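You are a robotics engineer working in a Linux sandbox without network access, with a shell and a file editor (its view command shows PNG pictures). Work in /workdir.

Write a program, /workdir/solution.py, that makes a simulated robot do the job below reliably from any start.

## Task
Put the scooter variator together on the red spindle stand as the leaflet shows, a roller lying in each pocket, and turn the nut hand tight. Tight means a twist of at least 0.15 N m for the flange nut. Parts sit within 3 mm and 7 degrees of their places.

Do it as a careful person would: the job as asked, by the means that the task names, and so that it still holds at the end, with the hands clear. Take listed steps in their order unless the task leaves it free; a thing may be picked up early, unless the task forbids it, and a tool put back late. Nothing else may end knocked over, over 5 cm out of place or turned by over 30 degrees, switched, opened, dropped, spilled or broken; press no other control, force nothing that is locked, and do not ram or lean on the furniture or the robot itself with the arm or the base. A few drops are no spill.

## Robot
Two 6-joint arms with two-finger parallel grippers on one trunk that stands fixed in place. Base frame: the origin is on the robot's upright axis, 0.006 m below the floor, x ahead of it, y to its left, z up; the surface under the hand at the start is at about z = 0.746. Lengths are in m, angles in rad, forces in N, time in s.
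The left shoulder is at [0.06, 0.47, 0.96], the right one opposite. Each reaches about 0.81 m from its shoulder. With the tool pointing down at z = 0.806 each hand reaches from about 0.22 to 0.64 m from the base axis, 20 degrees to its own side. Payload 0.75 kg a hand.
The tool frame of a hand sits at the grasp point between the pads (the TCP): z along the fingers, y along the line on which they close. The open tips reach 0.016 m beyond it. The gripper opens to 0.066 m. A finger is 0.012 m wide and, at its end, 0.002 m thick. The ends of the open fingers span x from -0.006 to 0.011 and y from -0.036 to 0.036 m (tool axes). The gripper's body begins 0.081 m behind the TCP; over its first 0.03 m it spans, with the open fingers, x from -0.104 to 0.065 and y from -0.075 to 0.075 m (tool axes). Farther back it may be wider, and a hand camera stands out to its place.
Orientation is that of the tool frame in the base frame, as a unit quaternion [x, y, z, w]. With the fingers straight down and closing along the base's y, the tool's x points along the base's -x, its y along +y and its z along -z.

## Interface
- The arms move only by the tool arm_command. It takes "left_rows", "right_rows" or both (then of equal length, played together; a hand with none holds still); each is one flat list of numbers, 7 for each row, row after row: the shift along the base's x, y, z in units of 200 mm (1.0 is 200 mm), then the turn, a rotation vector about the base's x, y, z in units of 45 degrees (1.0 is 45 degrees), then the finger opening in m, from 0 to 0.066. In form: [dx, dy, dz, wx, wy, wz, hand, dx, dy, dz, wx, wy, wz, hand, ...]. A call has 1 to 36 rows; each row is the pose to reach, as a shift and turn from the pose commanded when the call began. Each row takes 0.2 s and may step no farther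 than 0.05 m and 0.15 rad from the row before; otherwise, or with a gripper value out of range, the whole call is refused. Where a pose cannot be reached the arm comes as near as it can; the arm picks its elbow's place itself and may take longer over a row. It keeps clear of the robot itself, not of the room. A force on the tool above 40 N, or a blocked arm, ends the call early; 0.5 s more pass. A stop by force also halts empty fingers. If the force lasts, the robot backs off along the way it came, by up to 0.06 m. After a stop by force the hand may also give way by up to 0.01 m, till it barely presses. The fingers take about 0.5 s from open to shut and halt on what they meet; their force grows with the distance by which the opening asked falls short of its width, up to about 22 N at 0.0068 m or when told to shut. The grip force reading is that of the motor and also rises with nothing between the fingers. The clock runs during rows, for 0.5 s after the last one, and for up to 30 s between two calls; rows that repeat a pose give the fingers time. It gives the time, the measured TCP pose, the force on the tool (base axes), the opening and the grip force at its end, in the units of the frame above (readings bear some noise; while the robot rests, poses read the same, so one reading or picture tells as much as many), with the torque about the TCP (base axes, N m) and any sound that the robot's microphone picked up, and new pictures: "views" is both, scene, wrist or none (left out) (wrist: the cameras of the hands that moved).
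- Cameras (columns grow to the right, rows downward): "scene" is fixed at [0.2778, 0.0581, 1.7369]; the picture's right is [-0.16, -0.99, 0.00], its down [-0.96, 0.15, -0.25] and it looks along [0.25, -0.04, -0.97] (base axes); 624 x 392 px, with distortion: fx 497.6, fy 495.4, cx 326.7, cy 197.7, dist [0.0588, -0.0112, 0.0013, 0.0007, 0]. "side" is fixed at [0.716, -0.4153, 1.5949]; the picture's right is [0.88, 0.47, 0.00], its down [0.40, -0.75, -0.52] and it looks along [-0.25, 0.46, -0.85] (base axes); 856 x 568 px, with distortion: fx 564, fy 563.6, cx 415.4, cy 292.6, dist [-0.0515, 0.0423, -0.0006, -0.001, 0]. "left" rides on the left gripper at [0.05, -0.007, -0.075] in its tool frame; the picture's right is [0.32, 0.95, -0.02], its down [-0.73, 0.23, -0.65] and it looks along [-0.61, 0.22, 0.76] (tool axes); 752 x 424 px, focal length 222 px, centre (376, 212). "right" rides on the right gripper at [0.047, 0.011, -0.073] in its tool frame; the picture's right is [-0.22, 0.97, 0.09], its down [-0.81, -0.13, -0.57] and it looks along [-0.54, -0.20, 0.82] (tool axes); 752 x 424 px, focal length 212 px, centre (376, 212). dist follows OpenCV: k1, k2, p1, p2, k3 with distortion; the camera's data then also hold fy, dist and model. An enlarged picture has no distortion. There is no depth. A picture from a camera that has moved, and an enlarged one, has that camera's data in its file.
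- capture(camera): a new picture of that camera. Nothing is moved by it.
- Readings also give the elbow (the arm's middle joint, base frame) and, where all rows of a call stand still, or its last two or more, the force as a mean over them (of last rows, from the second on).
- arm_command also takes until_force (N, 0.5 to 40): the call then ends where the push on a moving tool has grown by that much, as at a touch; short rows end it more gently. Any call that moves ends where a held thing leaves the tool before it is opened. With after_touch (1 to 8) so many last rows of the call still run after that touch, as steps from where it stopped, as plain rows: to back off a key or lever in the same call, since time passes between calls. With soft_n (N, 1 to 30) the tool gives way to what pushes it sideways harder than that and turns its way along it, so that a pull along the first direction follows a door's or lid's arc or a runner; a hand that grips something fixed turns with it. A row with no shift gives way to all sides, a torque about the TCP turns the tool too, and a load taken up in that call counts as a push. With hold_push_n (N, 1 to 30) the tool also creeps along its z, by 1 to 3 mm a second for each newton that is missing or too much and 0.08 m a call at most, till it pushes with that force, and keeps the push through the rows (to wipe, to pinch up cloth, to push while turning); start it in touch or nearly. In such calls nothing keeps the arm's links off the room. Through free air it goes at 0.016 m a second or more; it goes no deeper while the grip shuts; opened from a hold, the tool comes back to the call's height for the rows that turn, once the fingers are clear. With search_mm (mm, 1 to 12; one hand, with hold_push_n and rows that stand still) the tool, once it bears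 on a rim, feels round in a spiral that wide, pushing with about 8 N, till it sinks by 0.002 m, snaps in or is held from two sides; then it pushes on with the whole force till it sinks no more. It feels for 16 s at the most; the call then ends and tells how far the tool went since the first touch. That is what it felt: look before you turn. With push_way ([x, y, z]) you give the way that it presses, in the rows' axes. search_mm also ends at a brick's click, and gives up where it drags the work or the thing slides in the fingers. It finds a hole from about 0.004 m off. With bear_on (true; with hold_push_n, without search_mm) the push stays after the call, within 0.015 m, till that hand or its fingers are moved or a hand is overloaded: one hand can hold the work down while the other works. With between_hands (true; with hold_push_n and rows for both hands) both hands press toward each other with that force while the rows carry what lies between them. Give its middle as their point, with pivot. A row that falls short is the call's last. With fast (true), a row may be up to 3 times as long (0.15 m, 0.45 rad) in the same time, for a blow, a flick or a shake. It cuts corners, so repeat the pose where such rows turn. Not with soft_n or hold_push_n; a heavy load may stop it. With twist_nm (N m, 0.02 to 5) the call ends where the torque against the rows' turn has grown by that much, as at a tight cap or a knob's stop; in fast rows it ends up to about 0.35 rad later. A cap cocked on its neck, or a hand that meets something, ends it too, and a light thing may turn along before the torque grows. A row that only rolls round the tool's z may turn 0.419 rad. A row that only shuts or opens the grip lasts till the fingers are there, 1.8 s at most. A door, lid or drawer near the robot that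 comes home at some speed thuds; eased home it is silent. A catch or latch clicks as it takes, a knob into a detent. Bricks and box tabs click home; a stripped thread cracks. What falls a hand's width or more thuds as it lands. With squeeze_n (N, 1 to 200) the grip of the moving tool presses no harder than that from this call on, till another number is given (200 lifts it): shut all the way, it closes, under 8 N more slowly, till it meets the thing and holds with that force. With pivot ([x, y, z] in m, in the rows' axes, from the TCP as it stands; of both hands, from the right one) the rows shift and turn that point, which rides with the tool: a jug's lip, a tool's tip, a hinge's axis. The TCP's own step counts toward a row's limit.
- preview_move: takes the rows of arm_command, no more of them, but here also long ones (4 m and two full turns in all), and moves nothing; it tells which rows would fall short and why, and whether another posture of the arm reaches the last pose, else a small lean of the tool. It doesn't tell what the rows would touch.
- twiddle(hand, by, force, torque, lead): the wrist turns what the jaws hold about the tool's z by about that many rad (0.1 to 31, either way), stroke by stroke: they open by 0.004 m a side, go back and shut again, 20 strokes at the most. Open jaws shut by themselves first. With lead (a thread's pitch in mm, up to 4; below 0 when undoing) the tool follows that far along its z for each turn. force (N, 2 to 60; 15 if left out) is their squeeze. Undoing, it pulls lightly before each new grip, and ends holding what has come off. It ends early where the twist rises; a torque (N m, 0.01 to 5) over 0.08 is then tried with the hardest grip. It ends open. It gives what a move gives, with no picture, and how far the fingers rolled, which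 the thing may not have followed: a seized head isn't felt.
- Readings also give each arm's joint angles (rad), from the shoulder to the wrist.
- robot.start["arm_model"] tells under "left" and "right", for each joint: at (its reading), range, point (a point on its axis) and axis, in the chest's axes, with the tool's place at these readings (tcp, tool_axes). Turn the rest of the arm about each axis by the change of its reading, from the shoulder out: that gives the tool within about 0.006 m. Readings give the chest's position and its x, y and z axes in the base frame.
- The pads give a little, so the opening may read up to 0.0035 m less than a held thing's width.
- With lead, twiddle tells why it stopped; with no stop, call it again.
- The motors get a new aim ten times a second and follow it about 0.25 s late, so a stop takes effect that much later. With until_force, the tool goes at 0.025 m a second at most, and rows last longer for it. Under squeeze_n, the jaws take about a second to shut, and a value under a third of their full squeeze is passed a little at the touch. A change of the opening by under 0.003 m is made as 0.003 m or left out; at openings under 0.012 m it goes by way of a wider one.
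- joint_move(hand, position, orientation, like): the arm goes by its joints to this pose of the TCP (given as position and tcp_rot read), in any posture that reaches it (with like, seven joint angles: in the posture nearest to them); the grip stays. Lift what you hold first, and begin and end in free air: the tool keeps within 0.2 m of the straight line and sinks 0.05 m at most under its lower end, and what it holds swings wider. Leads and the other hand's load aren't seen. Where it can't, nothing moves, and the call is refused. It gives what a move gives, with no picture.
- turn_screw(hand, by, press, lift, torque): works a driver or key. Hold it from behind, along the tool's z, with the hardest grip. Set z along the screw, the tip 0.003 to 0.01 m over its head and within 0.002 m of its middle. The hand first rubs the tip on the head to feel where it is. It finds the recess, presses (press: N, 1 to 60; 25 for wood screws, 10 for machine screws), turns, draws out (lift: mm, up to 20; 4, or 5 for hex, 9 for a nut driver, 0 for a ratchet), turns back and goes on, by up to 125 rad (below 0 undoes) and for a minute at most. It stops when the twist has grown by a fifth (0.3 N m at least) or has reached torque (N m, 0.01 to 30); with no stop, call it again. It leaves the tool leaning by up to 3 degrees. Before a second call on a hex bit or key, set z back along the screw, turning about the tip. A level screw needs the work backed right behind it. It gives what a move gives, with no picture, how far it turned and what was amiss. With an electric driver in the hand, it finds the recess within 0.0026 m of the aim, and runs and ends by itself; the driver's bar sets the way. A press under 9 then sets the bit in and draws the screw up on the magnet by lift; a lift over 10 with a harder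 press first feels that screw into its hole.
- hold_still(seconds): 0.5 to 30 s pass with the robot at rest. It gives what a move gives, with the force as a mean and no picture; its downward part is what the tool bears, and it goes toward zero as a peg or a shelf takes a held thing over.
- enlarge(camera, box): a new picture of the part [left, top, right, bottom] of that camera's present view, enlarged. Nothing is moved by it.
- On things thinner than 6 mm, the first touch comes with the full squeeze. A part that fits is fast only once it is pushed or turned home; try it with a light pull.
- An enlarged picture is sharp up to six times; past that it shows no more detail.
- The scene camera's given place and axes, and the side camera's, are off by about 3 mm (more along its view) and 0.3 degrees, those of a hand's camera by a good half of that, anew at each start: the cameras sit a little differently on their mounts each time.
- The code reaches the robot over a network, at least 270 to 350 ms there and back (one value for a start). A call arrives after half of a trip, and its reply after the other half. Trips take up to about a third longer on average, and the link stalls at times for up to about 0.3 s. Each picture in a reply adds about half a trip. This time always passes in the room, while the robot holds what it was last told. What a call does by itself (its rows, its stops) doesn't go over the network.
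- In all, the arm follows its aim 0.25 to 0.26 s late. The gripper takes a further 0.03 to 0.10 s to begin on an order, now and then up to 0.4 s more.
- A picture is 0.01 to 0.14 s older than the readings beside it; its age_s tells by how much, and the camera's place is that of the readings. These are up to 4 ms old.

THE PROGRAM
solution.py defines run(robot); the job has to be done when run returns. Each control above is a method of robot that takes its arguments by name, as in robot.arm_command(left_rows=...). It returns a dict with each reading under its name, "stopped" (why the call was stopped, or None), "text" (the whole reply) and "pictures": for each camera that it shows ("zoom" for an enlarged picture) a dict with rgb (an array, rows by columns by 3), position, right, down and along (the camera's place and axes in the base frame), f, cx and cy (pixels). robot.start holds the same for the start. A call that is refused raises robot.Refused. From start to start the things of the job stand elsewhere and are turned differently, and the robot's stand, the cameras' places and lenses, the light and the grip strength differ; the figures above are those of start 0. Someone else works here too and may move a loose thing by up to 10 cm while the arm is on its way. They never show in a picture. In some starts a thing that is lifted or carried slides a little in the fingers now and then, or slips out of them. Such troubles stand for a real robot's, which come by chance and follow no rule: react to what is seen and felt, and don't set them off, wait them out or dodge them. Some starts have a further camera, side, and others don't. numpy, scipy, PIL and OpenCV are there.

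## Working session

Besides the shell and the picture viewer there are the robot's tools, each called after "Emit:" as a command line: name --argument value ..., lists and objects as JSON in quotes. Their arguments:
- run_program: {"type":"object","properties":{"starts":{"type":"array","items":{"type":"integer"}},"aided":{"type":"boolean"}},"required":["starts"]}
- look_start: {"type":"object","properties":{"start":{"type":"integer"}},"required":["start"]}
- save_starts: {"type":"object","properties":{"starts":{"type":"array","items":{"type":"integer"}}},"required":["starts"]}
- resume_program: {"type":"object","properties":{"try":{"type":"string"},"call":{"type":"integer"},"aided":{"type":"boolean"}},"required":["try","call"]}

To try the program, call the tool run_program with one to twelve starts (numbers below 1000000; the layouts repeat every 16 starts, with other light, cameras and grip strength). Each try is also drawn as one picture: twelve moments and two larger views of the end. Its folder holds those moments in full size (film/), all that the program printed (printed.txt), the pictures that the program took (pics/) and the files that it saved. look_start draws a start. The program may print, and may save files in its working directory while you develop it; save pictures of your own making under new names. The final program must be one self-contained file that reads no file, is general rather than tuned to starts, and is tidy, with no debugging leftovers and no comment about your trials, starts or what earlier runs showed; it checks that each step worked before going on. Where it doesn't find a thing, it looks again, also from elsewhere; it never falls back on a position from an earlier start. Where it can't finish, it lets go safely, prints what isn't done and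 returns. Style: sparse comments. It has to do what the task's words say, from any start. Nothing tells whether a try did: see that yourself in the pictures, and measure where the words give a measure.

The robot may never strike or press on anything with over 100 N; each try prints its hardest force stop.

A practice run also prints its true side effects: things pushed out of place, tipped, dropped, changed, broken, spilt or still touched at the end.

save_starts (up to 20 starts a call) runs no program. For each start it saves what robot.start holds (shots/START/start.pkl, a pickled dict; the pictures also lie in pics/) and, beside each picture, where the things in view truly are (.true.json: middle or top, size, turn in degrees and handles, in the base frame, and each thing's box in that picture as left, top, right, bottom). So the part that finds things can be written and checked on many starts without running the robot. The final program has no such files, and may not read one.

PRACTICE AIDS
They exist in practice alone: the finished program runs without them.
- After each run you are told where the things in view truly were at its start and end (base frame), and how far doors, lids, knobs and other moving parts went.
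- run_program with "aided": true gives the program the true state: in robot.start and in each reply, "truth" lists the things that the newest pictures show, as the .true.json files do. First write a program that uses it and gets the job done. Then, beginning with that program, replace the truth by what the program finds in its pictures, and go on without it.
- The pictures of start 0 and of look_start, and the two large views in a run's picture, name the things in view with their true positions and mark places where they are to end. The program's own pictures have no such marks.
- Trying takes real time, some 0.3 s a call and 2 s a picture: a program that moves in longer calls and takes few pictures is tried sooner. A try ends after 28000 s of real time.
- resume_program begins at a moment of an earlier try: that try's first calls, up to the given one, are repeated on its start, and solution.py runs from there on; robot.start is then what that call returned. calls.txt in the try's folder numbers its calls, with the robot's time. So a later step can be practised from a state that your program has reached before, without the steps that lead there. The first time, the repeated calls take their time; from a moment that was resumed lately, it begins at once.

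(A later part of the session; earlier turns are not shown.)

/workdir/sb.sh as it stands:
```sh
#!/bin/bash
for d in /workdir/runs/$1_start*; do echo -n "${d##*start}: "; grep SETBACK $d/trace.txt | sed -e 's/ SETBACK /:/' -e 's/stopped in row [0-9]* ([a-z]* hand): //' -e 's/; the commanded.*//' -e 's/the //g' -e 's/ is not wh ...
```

```bash
cd /workdir && sed -n 278,335p src/h_bench.py && ./tr.sh 035_153 852 1000 170 | grep -E 'haul|drag|toll' | head -60
```

```text
        trace(plan_picture(clearance, taken, (np.array([here, min([goal] + detours, key=toll), goal]) - middle[:2]) @ R[:2, :2] / cell + n, toll(goal), min(map(toll, detours))))
        return min([goal] + detours, key=toll)

    def drag(self, arm, goal):
        """Slides the stand by its spindle or the clamped hub, with a finger behind it as nearly as the reach allows."""
        def surcharge(T, _):
            return 0 if arm.reaches(T) and arm.reaches(shifted(T, way)) else np.inf

        height = 90 if self.on_stand('plate') and not self.on_stand('nut') else 69 if self.fitted else 38
        point = apply(self.stand, EZ * height * self.k)
        way = np.r_[goal[:2] - point[:2], 0]
        options = []
        for yaw in arm.bearing(point) + np.arange(-90, 91, 5) * DEG:
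            for tilt in np.arange(0, 49, 3) * DEG:
                R, skew = attitude(yaw, tilt), abs(toward(yaw) @ unit(way))
                past = toward(yaw) * 0.014 * np.sin(tilt)
                options.append((skew + 0.5 * tilt + 3 * max(0, tilt - 33 * DEG), pose(R, point + past - R @ TIP), skew))
        T, skew = cheapest(options, surcharge, 'stand')
        trace('drag', skew, angle_between(T[:3, 2], -EZ) / DEG, way * 1e3)
        if self.taken_from is None:
            self.taken_from = self.stand[:2, 3]
        arm.order = 0.045
        self.travel(arm, shifted(T, -T[:3, 2] * 0.09))
        arm.line(shifted(T, -T[:3, 2] * 0.02))
        arm.line(T, 0.005)
        arm.settle(T, 1.5 * MM, 2 * MM, 2 * DEG, 5)
        arm.jaws(0)
        start = arm.T
        with suppress(Stopped):
            self.haul(arm, way * min(1, 0.02 / max(skew, 0.01) / norm(way)))
        self.note_stand(shifted(self.axle, np.r_[gap(start, arm.T)[:2], 0]))
        self.stand_places.append(self.stand)
        arm.jaws(WIDE)
        arm.line(shifted(arm.T, -arm.T[:3, 2] * 0.09))

    def haul(self, arm, way):
        """Moves the gripping hand in short strokes, aiming ahead by what the soft joints give under the pull."""
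        start, along = arm.T, unit(way)
        pull = 5 * along + 5 * EZ * bool(self.on_stand('sheave'))   # the hand bears the parts' weight
        for count in range(30):
            done = gap(start, arm.T)[:3] @ along
            if done > norm(way) - 0.004 or arm.opening < 0.008:
                break
            goal = shifted(start, along * min(done + 0.025, norm(way)))
            q = arm.joints_for(goal, arm.q)
            give = arm.chain.jacobian(q)[:3].T @ pull / [43, 265, 227, 78, 37, 10.4]
            stroke = gap(arm.aim, arm.chain.fk(arm.lead(q, np.clip((q - arm.q) / 0.004, -1, 1)) + give))
            stroke /= max(1, norm(stroke[:3]) / 0.03)
            # The arm is stiffest toward its shoulder, so a tug that way starts a stand that sticks.
            tug = -0.02 * toward(arm.bearing(start[:3, 3])) * (count > 1 and done < 0.005)
            arm.command([shifted(moved(arm.aim, stroke * s), tug * np.sin(np.pi * s)) for s in (0.25, 0.5, 0.75, 1)])
            trace('haul', gap(start, arm.T)[:3] * 1e3, gap(start, arm.T)[3:] / DEG, 'lag', gap(arm.chain.fk(arm.q), arm.aim)[:3] * 1e3, 'pull', pull, arm.reply[arm.side + '_force'], arm.opening * 1e3)
            pull = pull + gap(arm.T, goal)[:3] * [80, 80, 40]
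        arm.relax()

    # ------------------------------------------------------------ the loose parts

    def tiles(self, arm, bearings, distances):
857 toll 4.462 0.309
859 drag 0.001457 0 [41.1 94.8 0. ]
864 haul [-0.8 4.9 -0.3] [-0.7 -0. -0.6] lag [22.3 15.8 12.6] pull [2. 4.6 0. ] [6.7, -26.7, -4.5] 25.2
865 haul [ 1.1 21.1 -0.6] [ 0.1 0.7 -1.1] lag [40.2 22. 16.7] pull [2.8 6. 0. ] [-1.3, -21.9, -5.5] 24.8
866 haul [13.4 41.4 -1.3] [0.4 0.8 0.3] lag [41.5 23.6 17.6] pull [3.7 6.5 0. ] [-2.1, -19.4, -3.4] 24.8
867 haul [23.9 61.8 -1.4] [0.2 0.9 0.3] lag [40.1 26.1 17.4] pull [4. 6.5 0.1] [0.0, -22.2, -5.8] 24.8
868 haul [37.3 86.3 -1.8] [0.3 1.1 0.7] lag [35.1 23.8 17.4] pull [4.3 6.5 0.1] [-0.1, -20.0, -5.8] 24.8
869 haul [41.6 96.3 -1.8] [-0.1 0.6 1.2] lag [34. 24.2 17.4] pull [4.2 6.3 0.2] [3.0, -22.9, -7.6] 24.8
878 toll 0.157 0.205
880 drag 0.01397 0 [139. 13.3 0. ]
885 haul [ 0.7 0.4 -0.5] [ 0.6 1.1 -0.4] lag [30.8 7.2 6.8] pull [5. 0.5 0. ] [-19.2, 12.9, 8.3] 25.2
886 haul [15.1 -2.8 -0.7] [-0.4 0.8 -0.3] lag [44. 20.6 9.3] pull [6.9 0.6 0. ] [-22.1, 9.8, 4.9] 25.2
887 haul [34.6 -2.2 -1. ] [-0.9 0.3 0.2] lag [45.9 27.2 10.3] pull [7.8 1.1 0. ] [-20.4, 7.0, 2.5] 25.2
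888 haul [56.3 1.5 -1.1] [-0.8 0.4 0.3] lag [46.4 30.3 10.9] pull [8.2 1.5 0.1] [-22.9, 7.6, 0.9] 25.2
889 haul [80.3 5.5 -1.3] [-0.9 0.2 0.7] lag [46.1 32.8 11.7] pull [8.4 1.9 0.1] [-22.7, 6.3, 0.0] 25.2
890 haul [106.1 9.2 -1.2] [-0.9 0.2 1.1] lag [45.2 35.3 12.3] pull [8.4 2. 0.2] [-23.8, 6.1, -1.2] 25.2
891 haul [133.6 12.8 -1.5] [-0.9 0.1 0.8] lag [43.5 37.4 13.3] pull [8.3 2.1 0.2] [-23.8, 7.9, -0.6] 25.2
892 haul [140. 13.7 -1.3] [-0.6 0.1 1.1] lag [44.1 36.9 13.4] pull [8.1 2.1 0.3] [-25.5, 7.3, 0.6] 25.2
902 toll 0.115 0.166
904 drag 0.01689 0 [-89.8 -20.2 0. ]
909 haul [-2. 1.4 0.5] [-0.6 -0.9 0.7] lag [-22.5 -17.3 12.1] pull [-4.9 -1.1 0. ] [24.5, -14.3, -2.0] 24.8
910 haul [-13.5 4.1 0.8] [ 0.2 -0.7 1.2] lag [-36.5 -34.8 16.6] pull [-6.7 -1.6 -0. ] [25.8, -9.5, -3.0] 24.8
911 haul [-35.5 -3.2 1. ] [ 1. -0.1 0.1] lag [-41.3 -40. 17.7] pull [-7.7 -2.4 -0. ] [16.6, -2.8, -1.6] 24.8
912 haul [-57.9 -10.3 1.3] [ 0.7 -0.3 -0.4] lag [-43.5 -37.5 16.9] pull [-7.7 -2.8 -0.1] [21.7, -4.0, -3.0] 24.8
913 haul [-82.3 -16.1 1.3] [ 0.5 -0.3 -0.4] lag [-43. -35.4 16.4] pull [-7.8 -3.1 -0.1] [21.6, -5.4, -3.2] 24.8
914 haul [-86.8 -17.3 1.4] [ 0.3 -0.4 -0.2] lag [-47. -35.7 16.2] pull [-7.8 -3.2 -0.2] [22.9, -4.5, -3.3] 24.8
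924 toll 0.376 0.198
926 drag 0.01971 0 [-37.2 3.4 0. ]
931 haul [-5.6 4.4 0.4] [-0.4 -0.7 1.1] lag [-21.4 -11.7 10.6] pull [-5. 0.5 0. ] [19.3, -13.4, -1.0] 25.2
932 haul [-21.2 9.7 0.6] [ 0.8 -0. 1.5] lag [-34.6 -23.1 13.8] pull [-6.5 0.3 -0. ] [21.1, -8.6, -4.8] 25.2
933 haul [-31.9 9.3 0.7] [0.8 0. 0.6] lag [-37.9 -25.2 13.8] pull [-7.3 -0.3 -0. ] [20.2, -6.1, -3.6] 25.2
934 haul [-32. 9.4 0.6] [ 0.6 -0.1 0.6] lag [-41.3 -26.8 10.6] pull [-7.7 -0.7 -0.1] [18.6, -4.3, -2.7] 25.2
935 haul [-32.1 9.3 0.6] [ 0.6 -0.1 0.6] lag [-44.1 -28.8 6.6] pull [-8.1 -1.2 -0.1] [13.4, 4.3, 0.5] 25.2
936 haul [-32.3 9.2 0.7] [ 0.6 -0.1 0.6] lag [-46.9 -30.7 6.6] pull [-8.6 -1.7 -0.1] [13.8, 5.6, -3.1] 25.2
937 haul [-32.4 9. 0.8] [ 0.7 -0.2 0.4] lag [-49.8 -32.5 6.2] pull [-8.9 -2.2 -0.1] [16.0, 6.1, 0.0] 25.2
938 haul [-32.4 8.9 0.7] [ 0.8 -0.3 0.4] lag [-52.6 -34.2 6.4] pull [-9.3 -2.6 -0.2] [15.1, 5.3, -1.3] 25.2
939 haul [-53.6 -4.2 0.7] [ 1.1 0.2 -2.7] lag [-33.7 -23. 6.8] pull [-9.7 -3. -0.2] [10.8, 1.8, 4.4] 25.2
948 toll 0.086 0.146
950 drag 0.0268 0 [-22.2 -79. 0. ]
955 haul [ 0.1 -0.9 0.2] [1.3 0.5 0.5] lag [-12.5 -24.9 6.3] pull [-1.4 -4.8 0. ] [-9.8, 25.9, 12.2] 24.8
956 haul [ 0.9 -19. -0.1] [ 0.4 -0.6 -0.1] lag [-30.5 -31.3 9.5] pull [-1.9 -6.7 -0. ] [-0.7, 19.7, 4.1] 24.8
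957 haul [ -2. -35.8 0.1] [ 0.2 -0.9 0.2] lag [-39.2 -34.9 10. ] pull [-2.5 -7.1 -0. ] [-1.4, 23.1, 3.3] 24.8
958 haul [ -8.1 -54.6 0.5] [-0.1 -1. 0.1] lag [-44.9 -34.9 10.1] pull [-3.3 -7.6 -0. ] [-0.7, 24.8, 4.1] 24.8
959 haul [-15.4 -74. 0.9] [-0. -1. -0.4] lag [-49.7 -36.1 10.3] pull [-4. -7.8 -0. ] [0.3, 25.7, 4.8] 24.8
960 haul [-15.2 -74.3 0.8] [ 0.5 -0.8 -0.2] lag [-54.5 -39.3 10.4] pull [-4.5 -8.1 -0.1] [-0.8, 29.2, 6.8] 24.8
961 haul [-17.7 -79.8 1.1] [-0.3 -1.2 -0.7] lag [-56.3 -36.4 11.8] pull [-5. -8.4 -0.1] [9.8, 12.6, 10.5] 25.2
971 toll 37.513 0.477
973 drag 0.01796 0 [25.6 97.9 0. ]
978 haul [-1.5 7. -0.4] [-0.7 -0.1 -0.5] lag [21.1 16.3 13.2] pull [1.3 4.8 0. ] [7.6, -25.9, -3.1] 24.8
979 haul [-1. 22.6 -0.6] [-0.3 0.4 -0.9] lag [36.8 25.8 16.9] pull [1.9 6.2 0. ] [2.1, -24.4, -5.2] 25.2
980 haul [ 7.5 44. -1. ] [ 0.3 0.9 -0. ] lag [37.1 24.8 16.9] pull [2.6 6.8 0. ] [0.9, -21.4, -4.7] 25.2
981 haul [15.2 66.7 -1.3] [ 0.3 0.9 -0. ] lag [35. 25.6 16.7] pull [3. 6.9 0.1] [1.7, -21.1, -5.5] 25.2
982 haul [23.2 91.3 -2. ] [0. 0.8 0.2] lag [31.8 24.8 16.7] pull [3.1 7. 0.1] [2.5, -20.9, -6.5] 24.8
983 haul [24.9 96.9 -1.9] [0.1 0.6 0.3] lag [31.6 26.4 16.7] pull [3.2 6.9 0.2] [3.8, -22.8, -8.0] 25.2
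992 toll 0.373 0.343
994 drag 0.02154 0 [125.7 -8. 0. ]
999 haul [ 0.7 -0.1 -0.7] [ 1.1 1.3 -0.9] lag [31. 3.9 7.1] pull [ 5. -0.3 0. ] [-24.1, 19.4, 11.8] 25.2
1000 haul [15.3 -6.3 -1.1] [-0.2 0.6 -0.4] lag [44.6 16.9 10.1] pull [ 6.9 -0.4 0. ] [-27.2, 16.4, 8.5] 25.2
```

```bash
cd /workdir && sed -i 's/if done > norm(way) - 0.004 or arm.opening < 0.008:/if done > norm(way) - 0.007 or arm.opening < 0.008:/' src/h_bench.py && grep -n "5 \* EZ \* bool" src/h_bench.py && python3 build.py final && python3 exp/lint.py; awk 'length>120' solution.py | wc -l; python3 build.py dev && grep -c "STATE=" solution.py
```

```text
316:        pull = 5 * along + 5 * EZ * bool(self.on_stand('sheave'))   # the hand bears the parts' weight
undefined set()
attrs set()
unused {'run', '_'}
0
0
```

Emit:
run_program --starts '[168,169,170,171,172,173,174,175,176,177,178,179]'

```text
start 168: the program ran to its end; ended at 1608 s after 906 calls; force stops 0; side effects: none; picture: runs/036_start168/film.png
truly, at the start (base frame, m): spindle stand middle [0.501, 0.046, 0.782], turned 2.0 degrees; drive boss middle [0.482, 0.164, 0.762], turned -121.0 degrees; sliding sheave middle [0.443, 0.29, 0.768], turned 100.0 degrees; blue roller middle [0.432, -0.11, 0.754], turned -106.0 degrees; blue roller middle [0.43, -0.157, 0.754], turned 105.0 degrees; blue roller middle [0.481, -0.114, 0.754], turned 73.0 degrees; blue roller middle [0.442, -0.188, 0.754], turned 73.0 degrees; blue roller middle [0.512, -0.126, 0.755], turned 86.0 degrees; blue roller middle [0.52, -0.169, 0.754], turned 88.0 degrees; ramp plate middle [0.611, 0.345, 0.752], turned -97.0 degrees; slide piece middle [0.472, -0.263, 0.753], turned -143.0 degrees; slide piece middle [0.421, -0.24, 0.753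], turned -164.0 degrees; slide piece middle [0.525, -0.23, 0.753], turned 19.0 degrees; spacer middle [0.549, 0.244, 0.749], turned -123.0 degrees; flange nut middle [0.547, 0.204, 0.75], turned -80.0 degrees; roller board middle [0.46, -0.189, 0.741], turned -94.0 degrees
truly, at the end (base frame, m): spindle stand middle [0.498, 0.048, 0.782], turned 11.0 degrees; drive boss middle [0.498, 0.048, 0.778], turned -133.0 degrees; sliding sheave middle [0.498, 0.048, 0.784], turned 103.0 degrees; blue roller middle [0.492, 0.073, 0.782], turned -77.0 degrees; blue roller middle [0.516, 0.066, 0.782], turned 43.0 degrees; blue roller middle [0.504, 0.024, 0.782], turned 103.0 degrees; blue roller middle [0.48, 0.031, 0.782], turned 43.0 degrees; blue roller middle [0.474, 0.056, 0.782], turned 163.0 degrees; blue roller middle [0.522, 0.041, 0.782], turned 163.0 degrees; ramp plate middle [0.499, 0.048, 0.8], turned -137.0 degrees; slide piece middle [0.538, 0.057, 0.794], turned 13.0 degrees; slide piece middle [0.487, 0.01, 0.794], turned -106.0 degrees; slide piece middle [0.471, 0.078, 0.794], turned 133.0 degrees; spacer middle [0.498, 0.048, 0.812], turned -147.0 degrees; flange nut middle [0.498, 0.048, 0.822], turned 27.0 degrees; yellow cloth middle [0.419, -0.497, 0.758], its own corners [[0.511, -0.555, 0.743], [0.488, -0.477, 0.737], [0.468, -0.398, 0.736], [0.341, -0.573, 0.736]], 24% lying open
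The variator is together, its nut is tight and the stand is back in its place.
calls 906 sim 1608 real 2866 cpu 147 0 setbacks

start 169: the program ran to its end; ended at 1594 s after 844 calls; force stops 0; side effects: none; picture: runs/036_start169/film.png
truly, at the start (base frame, m): spindle stand middle [0.539, 0.053, 0.797], turned 157.0 degrees; drive boss middle [0.655, 0.166, 0.776], turned 28.0 degrees; sliding sheave middle [0.515, 0.377, 0.782], turned -107.0 degrees; blue roller middle [0.463, -0.063, 0.768], turned -104.0 degrees; blue roller middle [0.449, -0.119, 0.768], turned -104.0 degrees; blue roller middle [0.506, -0.088, 0.768], turned 78.0 degrees; blue roller middle [0.496, -0.131, 0.768], turned -104.0 degrees; blue roller middle [0.557, -0.086, 0.768], turned -104.0 degrees; blue roller middle [0.543, -0.143, 0.768], turned -104.0 degrees; ramp plate middle [0.674, 0.326, 0.766], turned -143.0 degrees; slide piece middle [0.562, -0.241, 0.767], turned -19.0 degrees; slide piece middle [0.479, -0.198, 0.767], turned -77.0 degrees; slide piece middle [0.522, -0.266, 0.757], turned -36.0 degrees; spacer middle [0.478, 0.247, 0.763], turned -22.0 degrees; flange nut middle [0.529, 0.193, 0.764], turned 161.0 degrees; roller board middle [0.493, -0.141, 0.755], turned -104.0 degrees
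truly, at the end (base frame, m): spindle stand middle [0.537, 0.063, 0.797], turned 174.0 degrees; drive boss middle [0.537, 0.063, 0.792], turned -2.0 degrees; sliding sheave middle [0.537, 0.063, 0.798], turned -143.0 degrees; blue roller middle [0.557, 0.078, 0.796], turned -143.0 degrees; blue roller middle [0.533, 0.088, 0.796], turned -83.0 degrees; blue roller middle [0.517, 0.048, 0.796], turned 37.0 degrees; blue roller middle [0.54, 0.038, 0.796], turned -83.0 degrees; blue roller middle [0.514, 0.073, 0.796], turned -23.0 degrees; blue roller middle [0.56, 0.053, 0.796], turned -23.0 degrees; ramp plate middle [0.537, 0.063, 0.814], turned -143.0 degrees; slide piece middle [0.576, 0.068, 0.809], turned 7.0 degrees; slide piece middle [0.521, 0.027, 0.809], turned -113.0 degrees; slide piece middle [0.513, 0.095, 0.809], turned 127.0 degrees; spacer middle [0.537, 0.063, 0.826], turned -48.0 degrees; flange nut middle [0.537, 0.063, 0.837], turned -53.0 degrees; yellow cloth middle [0.433, -0.453, 0.773], its own corners [[0.52, -0.519, 0.757], [0.504, -0.439, 0.751], [0.49, -0.359, 0.75], [0.35, -0.523, 0.751]], 24% lying open
The variator is together, its nut is tight and the stand is back in its place.
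calls 844 sim 1594 real 3193 cpu 239 4 setbacks

start 170: the program ran to its end; ended at 1904 s after 1038 calls; force stops 0; side effects: none; picture: runs/036_start170/film.png
truly, at the start (base frame, m): spindle stand middle [0.539, 0.017, 0.786], turned -84.0 degrees; drive boss middle [0.569, 0.146, 0.766], turned 126.0 degrees; sliding sheave middle [0.446, 0.359, 0.764], turned -123.0 degrees; blue roller middle [0.461, -0.154, 0.759], turned -93.0 degrees; blue roller middle [0.442, -0.188, 0.759], turned -83.0 degrees; blue roller middle [0.491, -0.132, 0.759], turned -83.0 degrees; blue roller middle [0.495, -0.179, 0.759], turned -90.0 degrees; blue roller middle [0.549, -0.135, 0.759], turned -104.0 degrees; blue roller middle [0.531, -0.209, 0.759], turned -87.0 degrees; ramp plate middle [0.653, 0.341, 0.753], turned 136.0 degrees; slide piece middle [0.555, -0.3, 0.758], turned -35.0 degrees; slide piece middle [0.431, -0.281, 0.758], turned -144.0 degrees; slide piece middle [0.439, -0.227, 0.758], turned 92.0 degrees; spacer middle [0.583, 0.224, 0.753], turned 132.0 degrees; flange nut middle [0.641, 0.174, 0.755], turned 74.0 degrees; roller board middle [0.506, -0.205, 0.746], turned -95.0 degrees
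truly, at the end (base frame, m): spindle stand middle [0.296, 0.008, 0.786], turned -84.0 degrees; drive boss middle [0.296, 0.008, 0.782], turned -58.0 degrees; sliding sheave middle [0.296, 0.008, 0.788], turned -150.0 degrees; blue roller middle [0.296, 0.032, 0.785], turned -90.0 degrees; blue roller middle [0.318, 0.019, 0.786], turned -150.0 degrees; blue roller middle [0.296, -0.017, 0.785], turned -90.0 degrees; blue roller middle [0.274, -0.004, 0.785], turned -150.0 degrees; blue roller middle [0.275, 0.021, 0.785], turned -30.0 degrees; blue roller middle [0.317, -0.005, 0.785], turned -30.0 degrees; ramp plate middle [0.296, 0.008, 0.803], turned 90.0 degrees; slide piece middle [0.335, 0.007, 0.798], turned -1.0 degrees; slide piece middle [0.277, -0.025, 0.798], turned -120.0 degrees; slide piece middle [0.277, 0.041, 0.798], turned 120.0 degrees; spacer middle [0.296, 0.008, 0.815], turned 99.0 degrees; flange nut middle [0.296, 0.008, 0.828], turned -50.0 degrees; roller board middle [0.506, -0.205, 0.746], turned -95.0 degrees
Stopped, because the grip missed the nut. Not done: nut, putting the stand back.
calls 1038 sim 1904 real 3225 cpu 244 16 setbacks

start 171: the program ran to its end; ended at 1652 s after 850 calls; force stops 0; side effects: none; picture: runs/036_start171/film.png
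truly, at the start (base frame, m): spindle stand middle [0.444, -0.03, 0.79], turned -156.0 degrees; drive boss middle [0.451, 0.125, 0.772], turned 37.0 degrees; sliding sheave middle [0.407, 0.26, 0.777], turned 68.0 degrees; blue roller middle [0.425, -0.188, 0.764], turned -71.0 degrees; blue roller middle [0.441, -0.289, 0.764], turned -97.0 degrees; blue roller middle [0.468, -0.198, 0.764], turned -94.0 degrees; blue roller middle [0.472, -0.252, 0.764], turned -98.0 degrees; blue roller middle [0.53, -0.212, 0.764], turned -89.0 degrees; blue roller middle [0.542, -0.256, 0.764], turned -87.0 degrees; ramp plate middle [0.617, 0.321, 0.76], turned -67.0 degrees; slide piece middle [0.496, -0.33, 0.763], turned 64.0 degrees; slide piece middle [0.488, -0.307, 0.763], turned 120.0 degrees; slide piece middle [0.566, -0.296, 0.763], turned -102.0 degrees; spacer middle [0.523, 0.29, 0.76], turned 66.0 degrees; flange nut middle [0.627, 0.184, 0.761], turned 10.0 degrees; roller board middle [0.493, -0.27, 0.751], turned -87.0 degrees
truly, at the end (base frame, m): spindle stand middle [0.441, -0.025, 0.79], turned -162.0 degrees; drive boss middle [0.441, -0.025, 0.786], turned 22.0 degrees; sliding sheave middle [0.44, -0.025, 0.792], turned 30.0 degrees; blue roller middle [0.461, -0.012, 0.789], turned -150.0 degrees; blue roller middle [0.461, -0.037, 0.789], turned 150.0 degrees; blue roller middle [0.42, -0.037, 0.789], turned -150.0 degrees; blue roller middle [0.44, -0.001, 0.789], turned -90.0 degrees; blue roller middle [0.441, -0.049, 0.789], turned -90.0 degrees; blue roller middle [0.42, -0.013, 0.789], turned -30.0 degrees; ramp plate middle [0.441, -0.025, 0.806], turned -90.0 degrees; slide piece middle [0.459, -0.057, 0.801], turned -60.0 degrees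; slide piece middle [0.459, 0.008, 0.801], turned 60.0 degrees; slide piece middle [0.403, -0.025, 0.801], turned -176.0 degrees; spacer middle [0.441, -0.025, 0.818], turned 25.0 degrees; flange nut middle [0.441, -0.025, 0.828], turned -109.0 degrees; roller board middle [0.493, -0.269, 0.751], turned -87.0 degrees
The variator is together, its nut is tight and the stand is back in its place.
calls 850 sim 1652 real 3239 cpu 292 1 setbacks

start 172: the program ran to its end; ended at 1584 s after 806 calls; force stops 0; side effects: none; picture: runs/036_start172/film.png
truly, at the start (base frame, m): spindle stand middle [0.504, 0.0, 0.777], turned -83.0 degrees; drive boss middle [0.427, 0.17, 0.758], turned -68.0 degrees; sliding sheave middle [0.498, 0.282, 0.763], turned -36.0 degrees; blue roller middle [0.448, -0.161, 0.75], turned 74.0 degrees; blue roller middle [0.459, -0.237, 0.75], turned 69.0 degrees; blue roller middle [0.499, -0.209, 0.75], turned 71.0 degrees; blue roller middle [0.508, -0.251, 0.75], turned 87.0 degrees; blue roller middle [0.562, -0.212, 0.75], turned 84.0 degrees; blue roller middle [0.547, -0.259, 0.75], turned -97.0 degrees; ramp plate middle [0.667, 0.283, 0.748], turned -87.0 degrees; slide piece middle [0.461, -0.326, 0.749], turned -42.0 degrees; slide piece middle [0.422, -0.331, 0.749], turned -111.0 degrees; slide piece middle [0.587, -0.242, 0.749], turned -179.0 degrees; spacer middle [0.454, 0.218, 0.745], turned -68.0 degrees; flange nut middle [0.55, 0.134, 0.746], turned 90.0 degrees; roller board middle [0.493, -0.263, 0.738], turned -97.0 degrees
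truly, at the end (base frame, m): spindle stand middle [0.5, 0.004, 0.777], turned -73.0 degrees; drive boss middle [0.5, 0.004, 0.773], turned -77.0 degrees; sliding sheave middle [0.5, 0.004, 0.779], turned -80.0 degrees; blue roller middle [0.496, 0.028, 0.777], turned 100.0 degrees; blue roller middle [0.504, -0.021, 0.777], turned 100.0 degrees; blue roller middle [0.519, 0.019, 0.777], turned 40.0 degrees; blue roller middle [0.481, -0.012, 0.777], turned 40.0 degrees; blue roller middle [0.477, 0.012, 0.777], turned 160.0 degrees; blue roller middle [0.523, -0.005, 0.777], turned 160.0 degrees; ramp plate middle [0.501, 0.004, 0.794], turned -81.0 degrees; slide piece middle [0.513, 0.039, 0.789], turned 70.0 degrees; slide piece middle [0.462, -0.003, 0.789], turned -171.0 degrees; slide piece middle [0.524, -0.025, 0.789], turned -49.0 degrees; spacer middle [0.5, 0.004, 0.806], turned -103.0 degrees; flange nut middle [0.5, 0.004, 0.816], turned 107.0 degrees; yellow cloth middle [0.419, -0.539, 0.755], its own corners [[0.507, -0.602, 0.739], [0.489, -0.523, 0.733], [0.474, -0.443, 0.732], [0.337, -0.61, 0.733]], 24% lying open
The variator is together, its nut is tight and the stand is back in its place.
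calls 806 sim 1584 real 3241 cpu 279 1 setbacks

start 173: the program ran to its end; ended at 1661 s after 814 calls; force stops 0; side effects: none; picture: runs/036_start173/film.png
truly, at the start (base frame, m): spindle stand middle [0.489, -0.088, 0.783], turned -55.0 degrees; drive boss middle [0.559, 0.122, 0.762], turned 76.0 degrees; sliding sheave middle [0.412, 0.183, 0.768], turned -153.0 degrees; blue roller middle [0.433, -0.246, 0.754], turned 88.0 degrees; blue roller middle [0.439, -0.294, 0.754], turned 94.0 degrees; blue roller middle [0.469, -0.241, 0.754], turned 111.0 degrees; blue roller middle [0.472, -0.297, 0.754], turned 92.0 degrees; blue roller middle [0.524, -0.233, 0.754], turned 82.0 degrees; blue roller middle [0.531, -0.284, 0.754], turned -89.0 degrees; ramp plate middle [0.561, 0.24, 0.753], turned -150.0 degrees; slide piece middle [0.508, -0.323, 0.753], turned -21.0 degrees; slide piece middle [0.407, -0.381, 0.753], turned 117.0 degrees; slide piece middle [0.408, -0.296, 0.753], turned -5.0 degrees; spacer middle [0.415, 0.053, 0.749], turned 118.0 degrees; flange nut middle [0.609, 0.081, 0.751], turned -43.0 degrees; roller board middle [0.494, -0.3, 0.741], turned -86.0 degrees
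truly, at the end (base frame, m): spindle stand middle [0.492, -0.089, 0.783], turned -52.0 degrees; drive boss middle [0.493, -0.089, 0.778], turned 51.0 degrees; sliding sheave middle [0.492, -0.088, 0.784], turned -163.0 degrees; blue roller middle [0.498, -0.064, 0.782], turned 77.0 degrees; blue roller middle [0.468, -0.095, 0.782], turned 17.0 degrees; blue roller middle [0.487, -0.113, 0.782], turned 77.0 degrees; blue roller middle [0.474, -0.071, 0.782], turned 137.0 degrees; blue roller middle [0.516, -0.081, 0.782], turned 17.0 degrees; blue roller middle [0.511, -0.105, 0.782], turned -43.0 degrees; ramp plate middle [0.493, -0.089, 0.8], turned -163.0 degrees; slide piece middle [0.53, -0.097, 0.794], turned -13.0 degrees; slide piece middle [0.466, -0.117, 0.794], turned -133.0 degrees; slide piece middle [0.481, -0.05, 0.794], turned 113.0 degrees; spacer middle [0.492, -0.089, 0.812], turned 94.0 degrees; flange nut middle [0.492, -0.089, 0.822], turned -116.0 degrees; roller board middle [0.494, -0.3, 0.741], turned -86.0 degrees
The variator is together, its nut is tight and the stand is back in its place.
calls 814 sim 1660 real 3362 cpu 273 0 setbacks

start 174: the program ran to its end; ended at 1579 s after 827 calls; force stops 0; side effects: none; picture: runs/036_start174/film.png
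truly, at the start (base frame, m): spindle stand middle [0.493, 0.07, 0.784], turned 158.0 degrees; drive boss middle [0.692, 0.318, 0.754], turned 87.0 degrees; sliding sheave middle [0.447, 0.404, 0.764], turned 25.0 degrees; blue roller middle [0.431, -0.093, 0.756], turned -97.0 degrees; blue roller middle [0.424, -0.152, 0.756], turned -97.0 degrees; blue roller middle [0.48, -0.099, 0.756], turned -97.0 degrees; blue roller middle [0.473, -0.158, 0.756], turned -97.0 degrees; blue roller middle [0.529, -0.105, 0.756], turned -97.0 degrees; blue roller middle [0.522, -0.164, 0.756], turned -97.0 degrees; ramp plate middle [0.584, 0.304, 0.755], turned 95.0 degrees; slide piece middle [0.463, -0.28, 0.742], turned 47.0 degrees; slide piece middle [0.577, -0.241, 0.745], turned 102.0 degrees; slide piece middle [0.384, -0.116, 0.755], turned -147.0 degrees; spacer middle [0.582, 0.374, 0.752], turned 156.0 degrees; flange nut middle [0.625, 0.371, 0.753], turned -83.0 degrees; roller board middle [0.472, -0.168, 0.743], turned -97.0 degrees
truly, at the end (base frame, m): spindle stand middle [0.5, 0.073, 0.784], turned 157.0 degrees; drive boss middle [0.5, 0.074, 0.779], turned 29.0 degrees; sliding sheave middle [0.5, 0.073, 0.785], turned -33.0 degrees; blue roller middle [0.501, 0.098, 0.783], turned -93.0 degrees; blue roller middle [0.498, 0.049, 0.783], turned -93.0 degrees; blue roller middle [0.522, 0.084, 0.783], turned -153.0 degrees; blue roller middle [0.478, 0.062, 0.783], turned -152.0 degrees; blue roller middle [0.479, 0.086, 0.783], turned -33.0 degrees; blue roller middle [0.521, 0.06, 0.783], turned -33.0 degrees; ramp plate middle [0.5, 0.073, 0.801], turned 87.0 degrees; slide piece middle [0.483, 0.107, 0.795], turned 117.0 degrees; slide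 piece middle [0.539, 0.071, 0.795], turned -3.0 degrees; slide piece middle [0.479, 0.04, 0.795], turned -123.0 degrees; spacer middle [0.5, 0.074, 0.813], turned 102.0 degrees; flange nut middle [0.5, 0.073, 0.823], turned 145.0 degrees; yellow cloth middle [0.391, -0.455, 0.761], its own corners [[0.477, -0.52, 0.745], [0.462, -0.442, 0.739], [0.449, -0.36, 0.738], [0.306, -0.523, 0.738]], 24% lying open
The variator is together, its nut is tight and the stand is back in its place.
calls 827 sim 1579 real 3203 cpu 246 0 setbacks

start 175: the program ran to its end; ended at 1886 s after 1000 calls; force stops 0; side effects: none; picture: runs/036_start175/film.png
truly, at the start (base frame, m): spindle stand middle [0.532, 0.127, 0.782], turned -56.0 degrees; drive boss middle [0.403, 0.271, 0.752], turned -103.0 degrees; sliding sheave middle [0.397, 0.412, 0.768], turned -91.0 degrees; blue roller middle [0.458, -0.059, 0.754], turned -75.0 degrees; blue roller middle [0.473, -0.115, 0.754], turned -75.0 degrees; blue roller middle [0.505, -0.046, 0.754], turned -75.0 degrees; blue roller middle [0.52, -0.103, 0.754], turned -75.0 degrees; blue roller middle [0.553, -0.033, 0.754], turned -75.0 degrees; blue roller middle [0.568, -0.09, 0.754], turned 105.0 degrees; ramp plate middle [0.536, 0.422, 0.753], turned -153.0 degrees; slide piece middle [0.668, -0.156, 0.744], turned 35.0 degrees; slide piece middle [0.58, -0.131, 0.753], turned -75.0 degrees; slide piece middle [0.479, -0.151, 0.753], turned -13.0 degrees; spacer middle [0.547, 0.3, 0.749], turned -164.0 degrees; flange nut middle [0.64, 0.35, 0.75], turned 37.0 degrees; sheave board middle [0.517, 0.371, 0.74], turned -68.0 degrees
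truly, at the end (base frame, m): spindle stand middle [0.524, 0.122, 0.782], turned -44.0 degrees; drive boss middle [0.525, 0.122, 0.777], turned -124.0 degrees; sliding sheave middle [0.525, 0.122, 0.783], turned -144.0 degrees; blue roller middle [0.522, 0.146, 0.781], turned -84.0 degrees; blue roller middle [0.527, 0.097, 0.781], turned -84.0 degrees; blue roller middle [0.545, 0.136, 0.781], turned -144.0 degrees; blue roller middle [0.505, 0.107, 0.781], turned -144.0 degrees; blue roller middle [0.502, 0.132, 0.781], turned -24.0 degrees; blue roller middle [0.547, 0.112, 0.781], turned 156.0 degrees; ramp plate middle [0.525, 0.121, 0.798], turned -145.0 degrees; slide piece middle [0.564, 0.126, 0.793], turned 2.0 degrees; slide piece middle [0.509, 0.087, 0.793], turned -114.0 degrees; slide piece middle [0.502, 0.153, 0.793], turned 126.0 degrees; spacer middle [0.525, 0.122, 0.811], turned 160.0 degrees; flange nut middle [0.524, 0.122, 0.821], turned -75.0 degrees; yellow cloth middle [0.509, -0.405, 0.758], its own corners [[0.607, -0.452, 0.743], [0.575, -0.377, 0.737], [0.546, -0.301, 0.736], [0.44, -0.489, 0.736]], 24% lying open
The variator is together, its nut is tight and the stand is back in its place.
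calls 1000 sim 1886 real 3564 cpu 238 1 setbacks

start 176: the program ran to its end; ended at 1691 s after 874 calls; force stops 0; side effects: none; picture: runs/036_start176/film.png
truly, at the start (base frame, m): spindle stand middle [0.554, -0.003, 0.791], turned 8.0 degrees; drive boss middle [0.444, 0.138, 0.773], turned -46.0 degrees; sliding sheave middle [0.422, 0.268, 0.776], turned 57.0 degrees; blue roller middle [0.458, -0.163, 0.764], turned 92.0 degrees; blue roller middle [0.472, -0.254, 0.764], turned -107.0 degrees; blue roller middle [0.516, -0.163, 0.764], turned -102.0 degrees; blue roller middle [0.524, -0.216, 0.764], turned 99.0 degrees; blue roller middle [0.585, -0.164, 0.764], turned 91.0 degrees; blue roller middle [0.578, -0.218, 0.764], turned 70.0 degrees; ramp plate middle [0.658, 0.276, 0.76], turned 92.0 degrees; slide piece middle [0.576, -0.279, 0.763], turned 116.0 degrees; slide piece middle [0.435, -0.24, 0.763], turned -12.0 degrees; slide piece middle [0.504, -0.299, 0.763], turned 100.0 degrees; spacer middle [0.65, 0.152, 0.76], turned 145.0 degrees; flange nut middle [0.508, 0.1, 0.761], turned 154.0 degrees; roller board middle [0.522, -0.25, 0.752], turned -94.0 degrees
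truly, at the end (base frame, m): spindle stand middle [0.556, 0.013, 0.791], turned 14.0 degrees; drive boss middle [0.556, 0.012, 0.787], turned -70.0 degrees; sliding sheave middle [0.556, 0.012, 0.793], turned 45.0 degrees; blue roller middle [0.573, 0.029, 0.791], turned 45.0 degrees; blue roller middle [0.549, 0.036, 0.791], turned -75.0 degrees; blue roller middle [0.539, -0.005, 0.791], turned -135.0 degrees; blue roller middle [0.562, -0.011, 0.791], turned 105.0 degrees; blue roller middle [0.579, 0.006, 0.791], turned -15.0 degrees; blue roller middle [0.532, 0.018, 0.791], turned 165.0 degrees; ramp plate middle [0.556, 0.013, 0.808], turned 45.0 degrees; slide piece middle [0.583, -0.015, 0.803], turned -45.0 degrees; slide piece middle [0.566, 0.05, 0.803], turned 71.0 degrees; slide piece middle [0.518, 0.003, 0.803], turned -165.0 degrees; spacer middle [0.556, 0.012, 0.82], turned 112.0 degrees; flange nut middle [0.556, 0.013, 0.83], turned 146.0 degrees; yellow cloth middle [0.435, -0.547, 0.769], its own corners [[0.524, -0.609, 0.753], [0.505, -0.53, 0.748], [0.488, -0.45, 0.746], [0.354, -0.62, 0.747]], 24% lying open
The variator is together, its nut is tight and the stand is back in its place.
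calls 874 sim 1691 real 3455 cpu 249 1 setbacks

start 177: the program ran to its end; ended at 1453 s after 792 calls; force stops 0; side effects: none; picture: runs/036_start177/film.png
truly, at the start (base frame, m): spindle stand middle [0.502, 0.022, 0.781], turned -9.0 degrees; drive boss middle [0.585, 0.181, 0.762], turned -77.0 degrees; sliding sheave middle [0.41, 0.323, 0.763], turned 12.0 degrees; blue roller middle [0.421, -0.147, 0.754], turned -96.0 degrees; blue roller middle [0.412, -0.201, 0.754], turned -91.0 degrees; blue roller middle [0.495, -0.188, 0.754], turned -114.0 degrees; blue roller middle [0.468, -0.214, 0.754], turned -110.0 degrees; blue roller middle [0.536, -0.183, 0.754], turned -101.0 degrees; blue roller middle [0.5, -0.233, 0.754], turned 91.0 degrees; ramp plate middle [0.577, 0.303, 0.752], turned 129.0 degrees; slide piece middle [0.446, -0.318, 0.753], turned -35.0 degrees; slide piece middle [0.514, -0.331, 0.753], turned 10.0 degrees; slide piece middle [0.522, -0.15, 0.753], turned 126.0 degrees; spacer middle [0.429, 0.226, 0.749], turned -5.0 degrees; flange nut middle [0.494, 0.211, 0.75], turned -76.0 degrees; roller board middle [0.471, -0.246, 0.741], turned -101.0 degrees
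truly, at the end (base frame, m): spindle stand middle [0.497, 0.017, 0.781], turned -2.0 degrees; drive boss middle [0.497, 0.017, 0.776], turned -119.0 degrees; sliding sheave middle [0.498, 0.017, 0.782], turned -33.0 degrees; blue roller middle [0.499, 0.041, 0.78], turned -93.0 degrees; blue roller middle [0.496, -0.007, 0.78], turned -93.0 degrees; blue roller middle [0.519, 0.028, 0.78], turned -153.0 degrees; blue roller middle [0.518, 0.004, 0.78], turned -33.0 degrees; blue roller middle [0.476, 0.007, 0.78], turned -153.0 degrees; blue roller middle [0.477, 0.031, 0.78], turned 147.0 degrees; ramp plate middle [0.497, 0.017, 0.797], turned 86.0 degrees; slide piece middle [0.48, 0.051, 0.792], turned 117.0 degrees; slide piece middle [0.536, 0.015, 0.792], turned -3.0 degrees; slide piece middle [0.476, -0.015, 0.792], turned -122.0 degrees; spacer middle [0.497, 0.017, 0.809], turned -36.0 degrees; flange nut middle [0.497, 0.017, 0.819], turned -16.0 degrees; yellow cloth middle [0.377, -0.519, 0.758], its own corners [[0.464, -0.585, 0.743], [0.448, -0.505, 0.737], [0.435, -0.425, 0.736], [0.293, -0.588, 0.736]], 24% lying open
The variator is together, its nut is tight and the stand is back in its place.
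calls 792 sim 1453 real 2889 cpu 210 3 setbacks

start 178: the program ran to its end; ended at 1606 s after 826 calls; force stops 0; side effects: none; picture: runs/036_start178/film.png
truly, at the start (base frame, m): spindle stand middle [0.487, 0.023, 0.785], turned -85.0 degrees; drive boss middle [0.519, 0.186, 0.767], turned -87.0 degrees; sliding sheave middle [0.448, 0.314, 0.773], turned -58.0 degrees; blue roller middle [0.456, -0.087, 0.757], turned -92.0 degrees; blue roller middle [0.43, -0.188, 0.757], turned 72.0 degrees; blue roller middle [0.513, -0.14, 0.757], turned 92.0 degrees; blue roller middle [0.514, -0.171, 0.757], turned 83.0 degrees; blue roller middle [0.55, -0.105, 0.757], turned 76.0 degrees; blue roller middle [0.553, -0.193, 0.757], turned 80.0 degrees; ramp plate middle [0.645, 0.316, 0.757], turned 122.0 degrees; slide piece middle [0.532, -0.281, 0.756], turned 35.0 degrees; slide piece middle [0.507, -0.288, 0.756], turned 35.0 degrees; slide piece middle [0.538, -0.242, 0.756], turned 48.0 degrees; spacer middle [0.606, 0.127, 0.749], turned -35.0 degrees; flange nut middle [0.637, 0.234, 0.755], turned 53.0 degrees; sheave board middle [0.542, 0.247, 0.744], turned -97.0 degrees
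truly, at the end (base frame, m): spindle stand middle [0.486, 0.026, 0.785], turned -76.0 degrees; drive boss middle [0.486, 0.026, 0.781], turned -109.0 degrees; sliding sheave middle [0.485, 0.026, 0.787], turned -84.0 degrees; blue roller middle [0.482, 0.051, 0.785], turned -84.0 degrees; blue roller middle [0.488, 0.001, 0.785], turned 96.0 degrees; blue roller middle [0.505, 0.041, 0.785], turned 36.0 degrees; blue roller middle [0.463, 0.036, 0.785], turned 156.0 degrees; blue roller middle [0.466, 0.011, 0.785], turned 36.0 degrees; blue roller middle [0.508, 0.016, 0.785], turned -24.0 degrees; ramp plate middle [0.486, 0.026, 0.802], turned 36.0 degrees; slide piece middle [0.446, 0.022, 0.797], turned -171.0 degrees; slide piece middle [0.508, -0.005, 0.797], turned -53.0 degrees; slide piece middle [0.501, 0.062, 0.797], turned 66.0 degrees; spacer middle [0.486, 0.026, 0.815], turned -86.0 degrees; flange nut middle [0.486, 0.026, 0.825], turned 72.0 degrees; yellow cloth middle [0.417, -0.501, 0.762], its own corners [[0.506, -0.563, 0.747], [0.487, -0.484, 0.741], [0.47, -0.404, 0.74], [0.336, -0.574, 0.74]], 24% lying open
The variator is together, its nut is tight and the stand is back in its place.
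calls 826 sim 1606 real 3126 cpu 215 0 setbacks

start 179: the program ran to its end; ended at 1611 s after 819 calls; force stops 0; side effects: none; picture: runs/036_start179/film.png
truly, at the start (base frame, m): spindle stand middle [0.513, 0.083, 0.779], turned -177.0 degrees; drive boss middle [0.634, 0.226, 0.759], turned -8.0 degrees; sliding sheave middle [0.458, 0.371, 0.765], turned 40.0 degrees; blue roller middle [0.496, -0.104, 0.751], turned 70.0 degrees; blue roller middle [0.463, -0.136, 0.751], turned 86.0 degrees; blue roller middle [0.528, -0.095, 0.751], turned -105.0 degrees; blue roller middle [0.531, -0.174, 0.751], turned -91.0 degrees; blue roller middle [0.591, -0.138, 0.751], turned 85.0 degrees; blue roller middle [0.564, -0.157, 0.751], turned -126.0 degrees; ramp plate middle [0.645, 0.375, 0.749], turned -150.0 degrees; slide piece middle [0.558, -0.279, 0.75], turned 162.0 degrees; slide piece middle [0.454, -0.188, 0.75], turned -12.0 degrees; slide piece middle [0.455, -0.069, 0.75], turned -57.0 degrees; spacer middle [0.449, 0.271, 0.747], turned -14.0 degrees; flange nut middle [0.537, 0.237, 0.748], turned -7.0 degrees; sheave board middle [0.539, 0.294, 0.738], turned -102.0 degrees
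truly, at the end (base frame, m): spindle stand middle [0.513, 0.082, 0.779], turned -166.0 degrees; drive boss middle [0.513, 0.082, 0.774], turned -33.0 degrees; sliding sheave middle [0.513, 0.082, 0.78], turned -14.0 degrees; blue roller middle [0.506, 0.106, 0.778], turned 106.0 degrees; blue roller middle [0.53, 0.099, 0.778], turned 46.0 degrees; blue roller middle [0.496, 0.065, 0.778], turned -134.0 degrees; blue roller middle [0.52, 0.059, 0.778], turned -74.0 degrees; blue roller middle [0.489, 0.088, 0.778], turned -14.0 degrees; blue roller middle [0.537, 0.076, 0.778], turned 166.0 degrees; ramp plate middle [0.513, 0.082, 0.795], turned 105.0 degrees; slide piece middle [0.486, 0.109, 0.79], turned 136.0 degrees; slide piece middle [0.55, 0.092, 0.79], turned 21.0 degrees; slide piece middle [0.504, 0.045, 0.79], turned -105.0 degrees; spacer middle [0.513, 0.082, 0.807], turned -47.0 degrees; flange nut middle [0.513, 0.082, 0.817], turned 145.0 degrees; yellow cloth middle [0.471, -0.48, 0.756], its own corners [[0.565, -0.535, 0.741], [0.54, -0.458, 0.735], [0.517, -0.379, 0.734], [0.396, -0.558, 0.734]], 24% lying open
The variator is together, its nut is tight and the stand is back in its place.
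calls 819 sim 1611 real 3117 cpu 232 1 setbacks
```

```bash
cd /workdir && ./sb.sh 036 && grep -n "===== nut" runs/036_start170/trace.txt | head -3 && ls runs/036_start170/state_*
```

```text
168: 
169: 310:roller gone,352:roller gone,392:roller gone,431:roller gone,
170: 156:SLIP,344:roller gone,712:missed nut,750:missed nut,766:missed nut,793:missed nut,809:missed nut,825:missed nut,841:missed nut,904:missed nut,924:missed nut,947:missed nut,973:missed nut,990:missed nut,1006:missed nut,1032:missed nut,
171: 656:spacer unseated,
172: 508:SLIP,
173: 
174: 
175: 380:SLIP,
176: 868:stand does not slide to where it sho,
177: 302:roller gone,341:roller gone,422:SLIP,
178: 
179: 395:roller gone,
471:675 ===== nut 1.455
498:721 ===== nut 1.591
522:757 ===== nut 1.2
runs/036_start170/state_0140_0.pkl
runs/036_start170/state_0225_1.pkl
runs/036_start170/state_0274_2.pkl
runs/036_start170/state_0309_3.pkl
runs/036_start170/state_0338_4.pkl
runs/036_start170/state_0382_5.pkl
runs/036_start170/state_0408_6.pkl
runs/036_start170/state_0436_7.pkl
runs/036_start170/state_0467_8.pkl
runs/036_start170/state_0513_9.pkl
runs/036_start170/state_0567_10.pkl
runs/036_start170/state_0602_11.pkl
runs/036_start170/state_0637_12.pkl
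runs/036_start170/state_0675_13.pkl
runs/036_start170/state_1038_end.pkl
```

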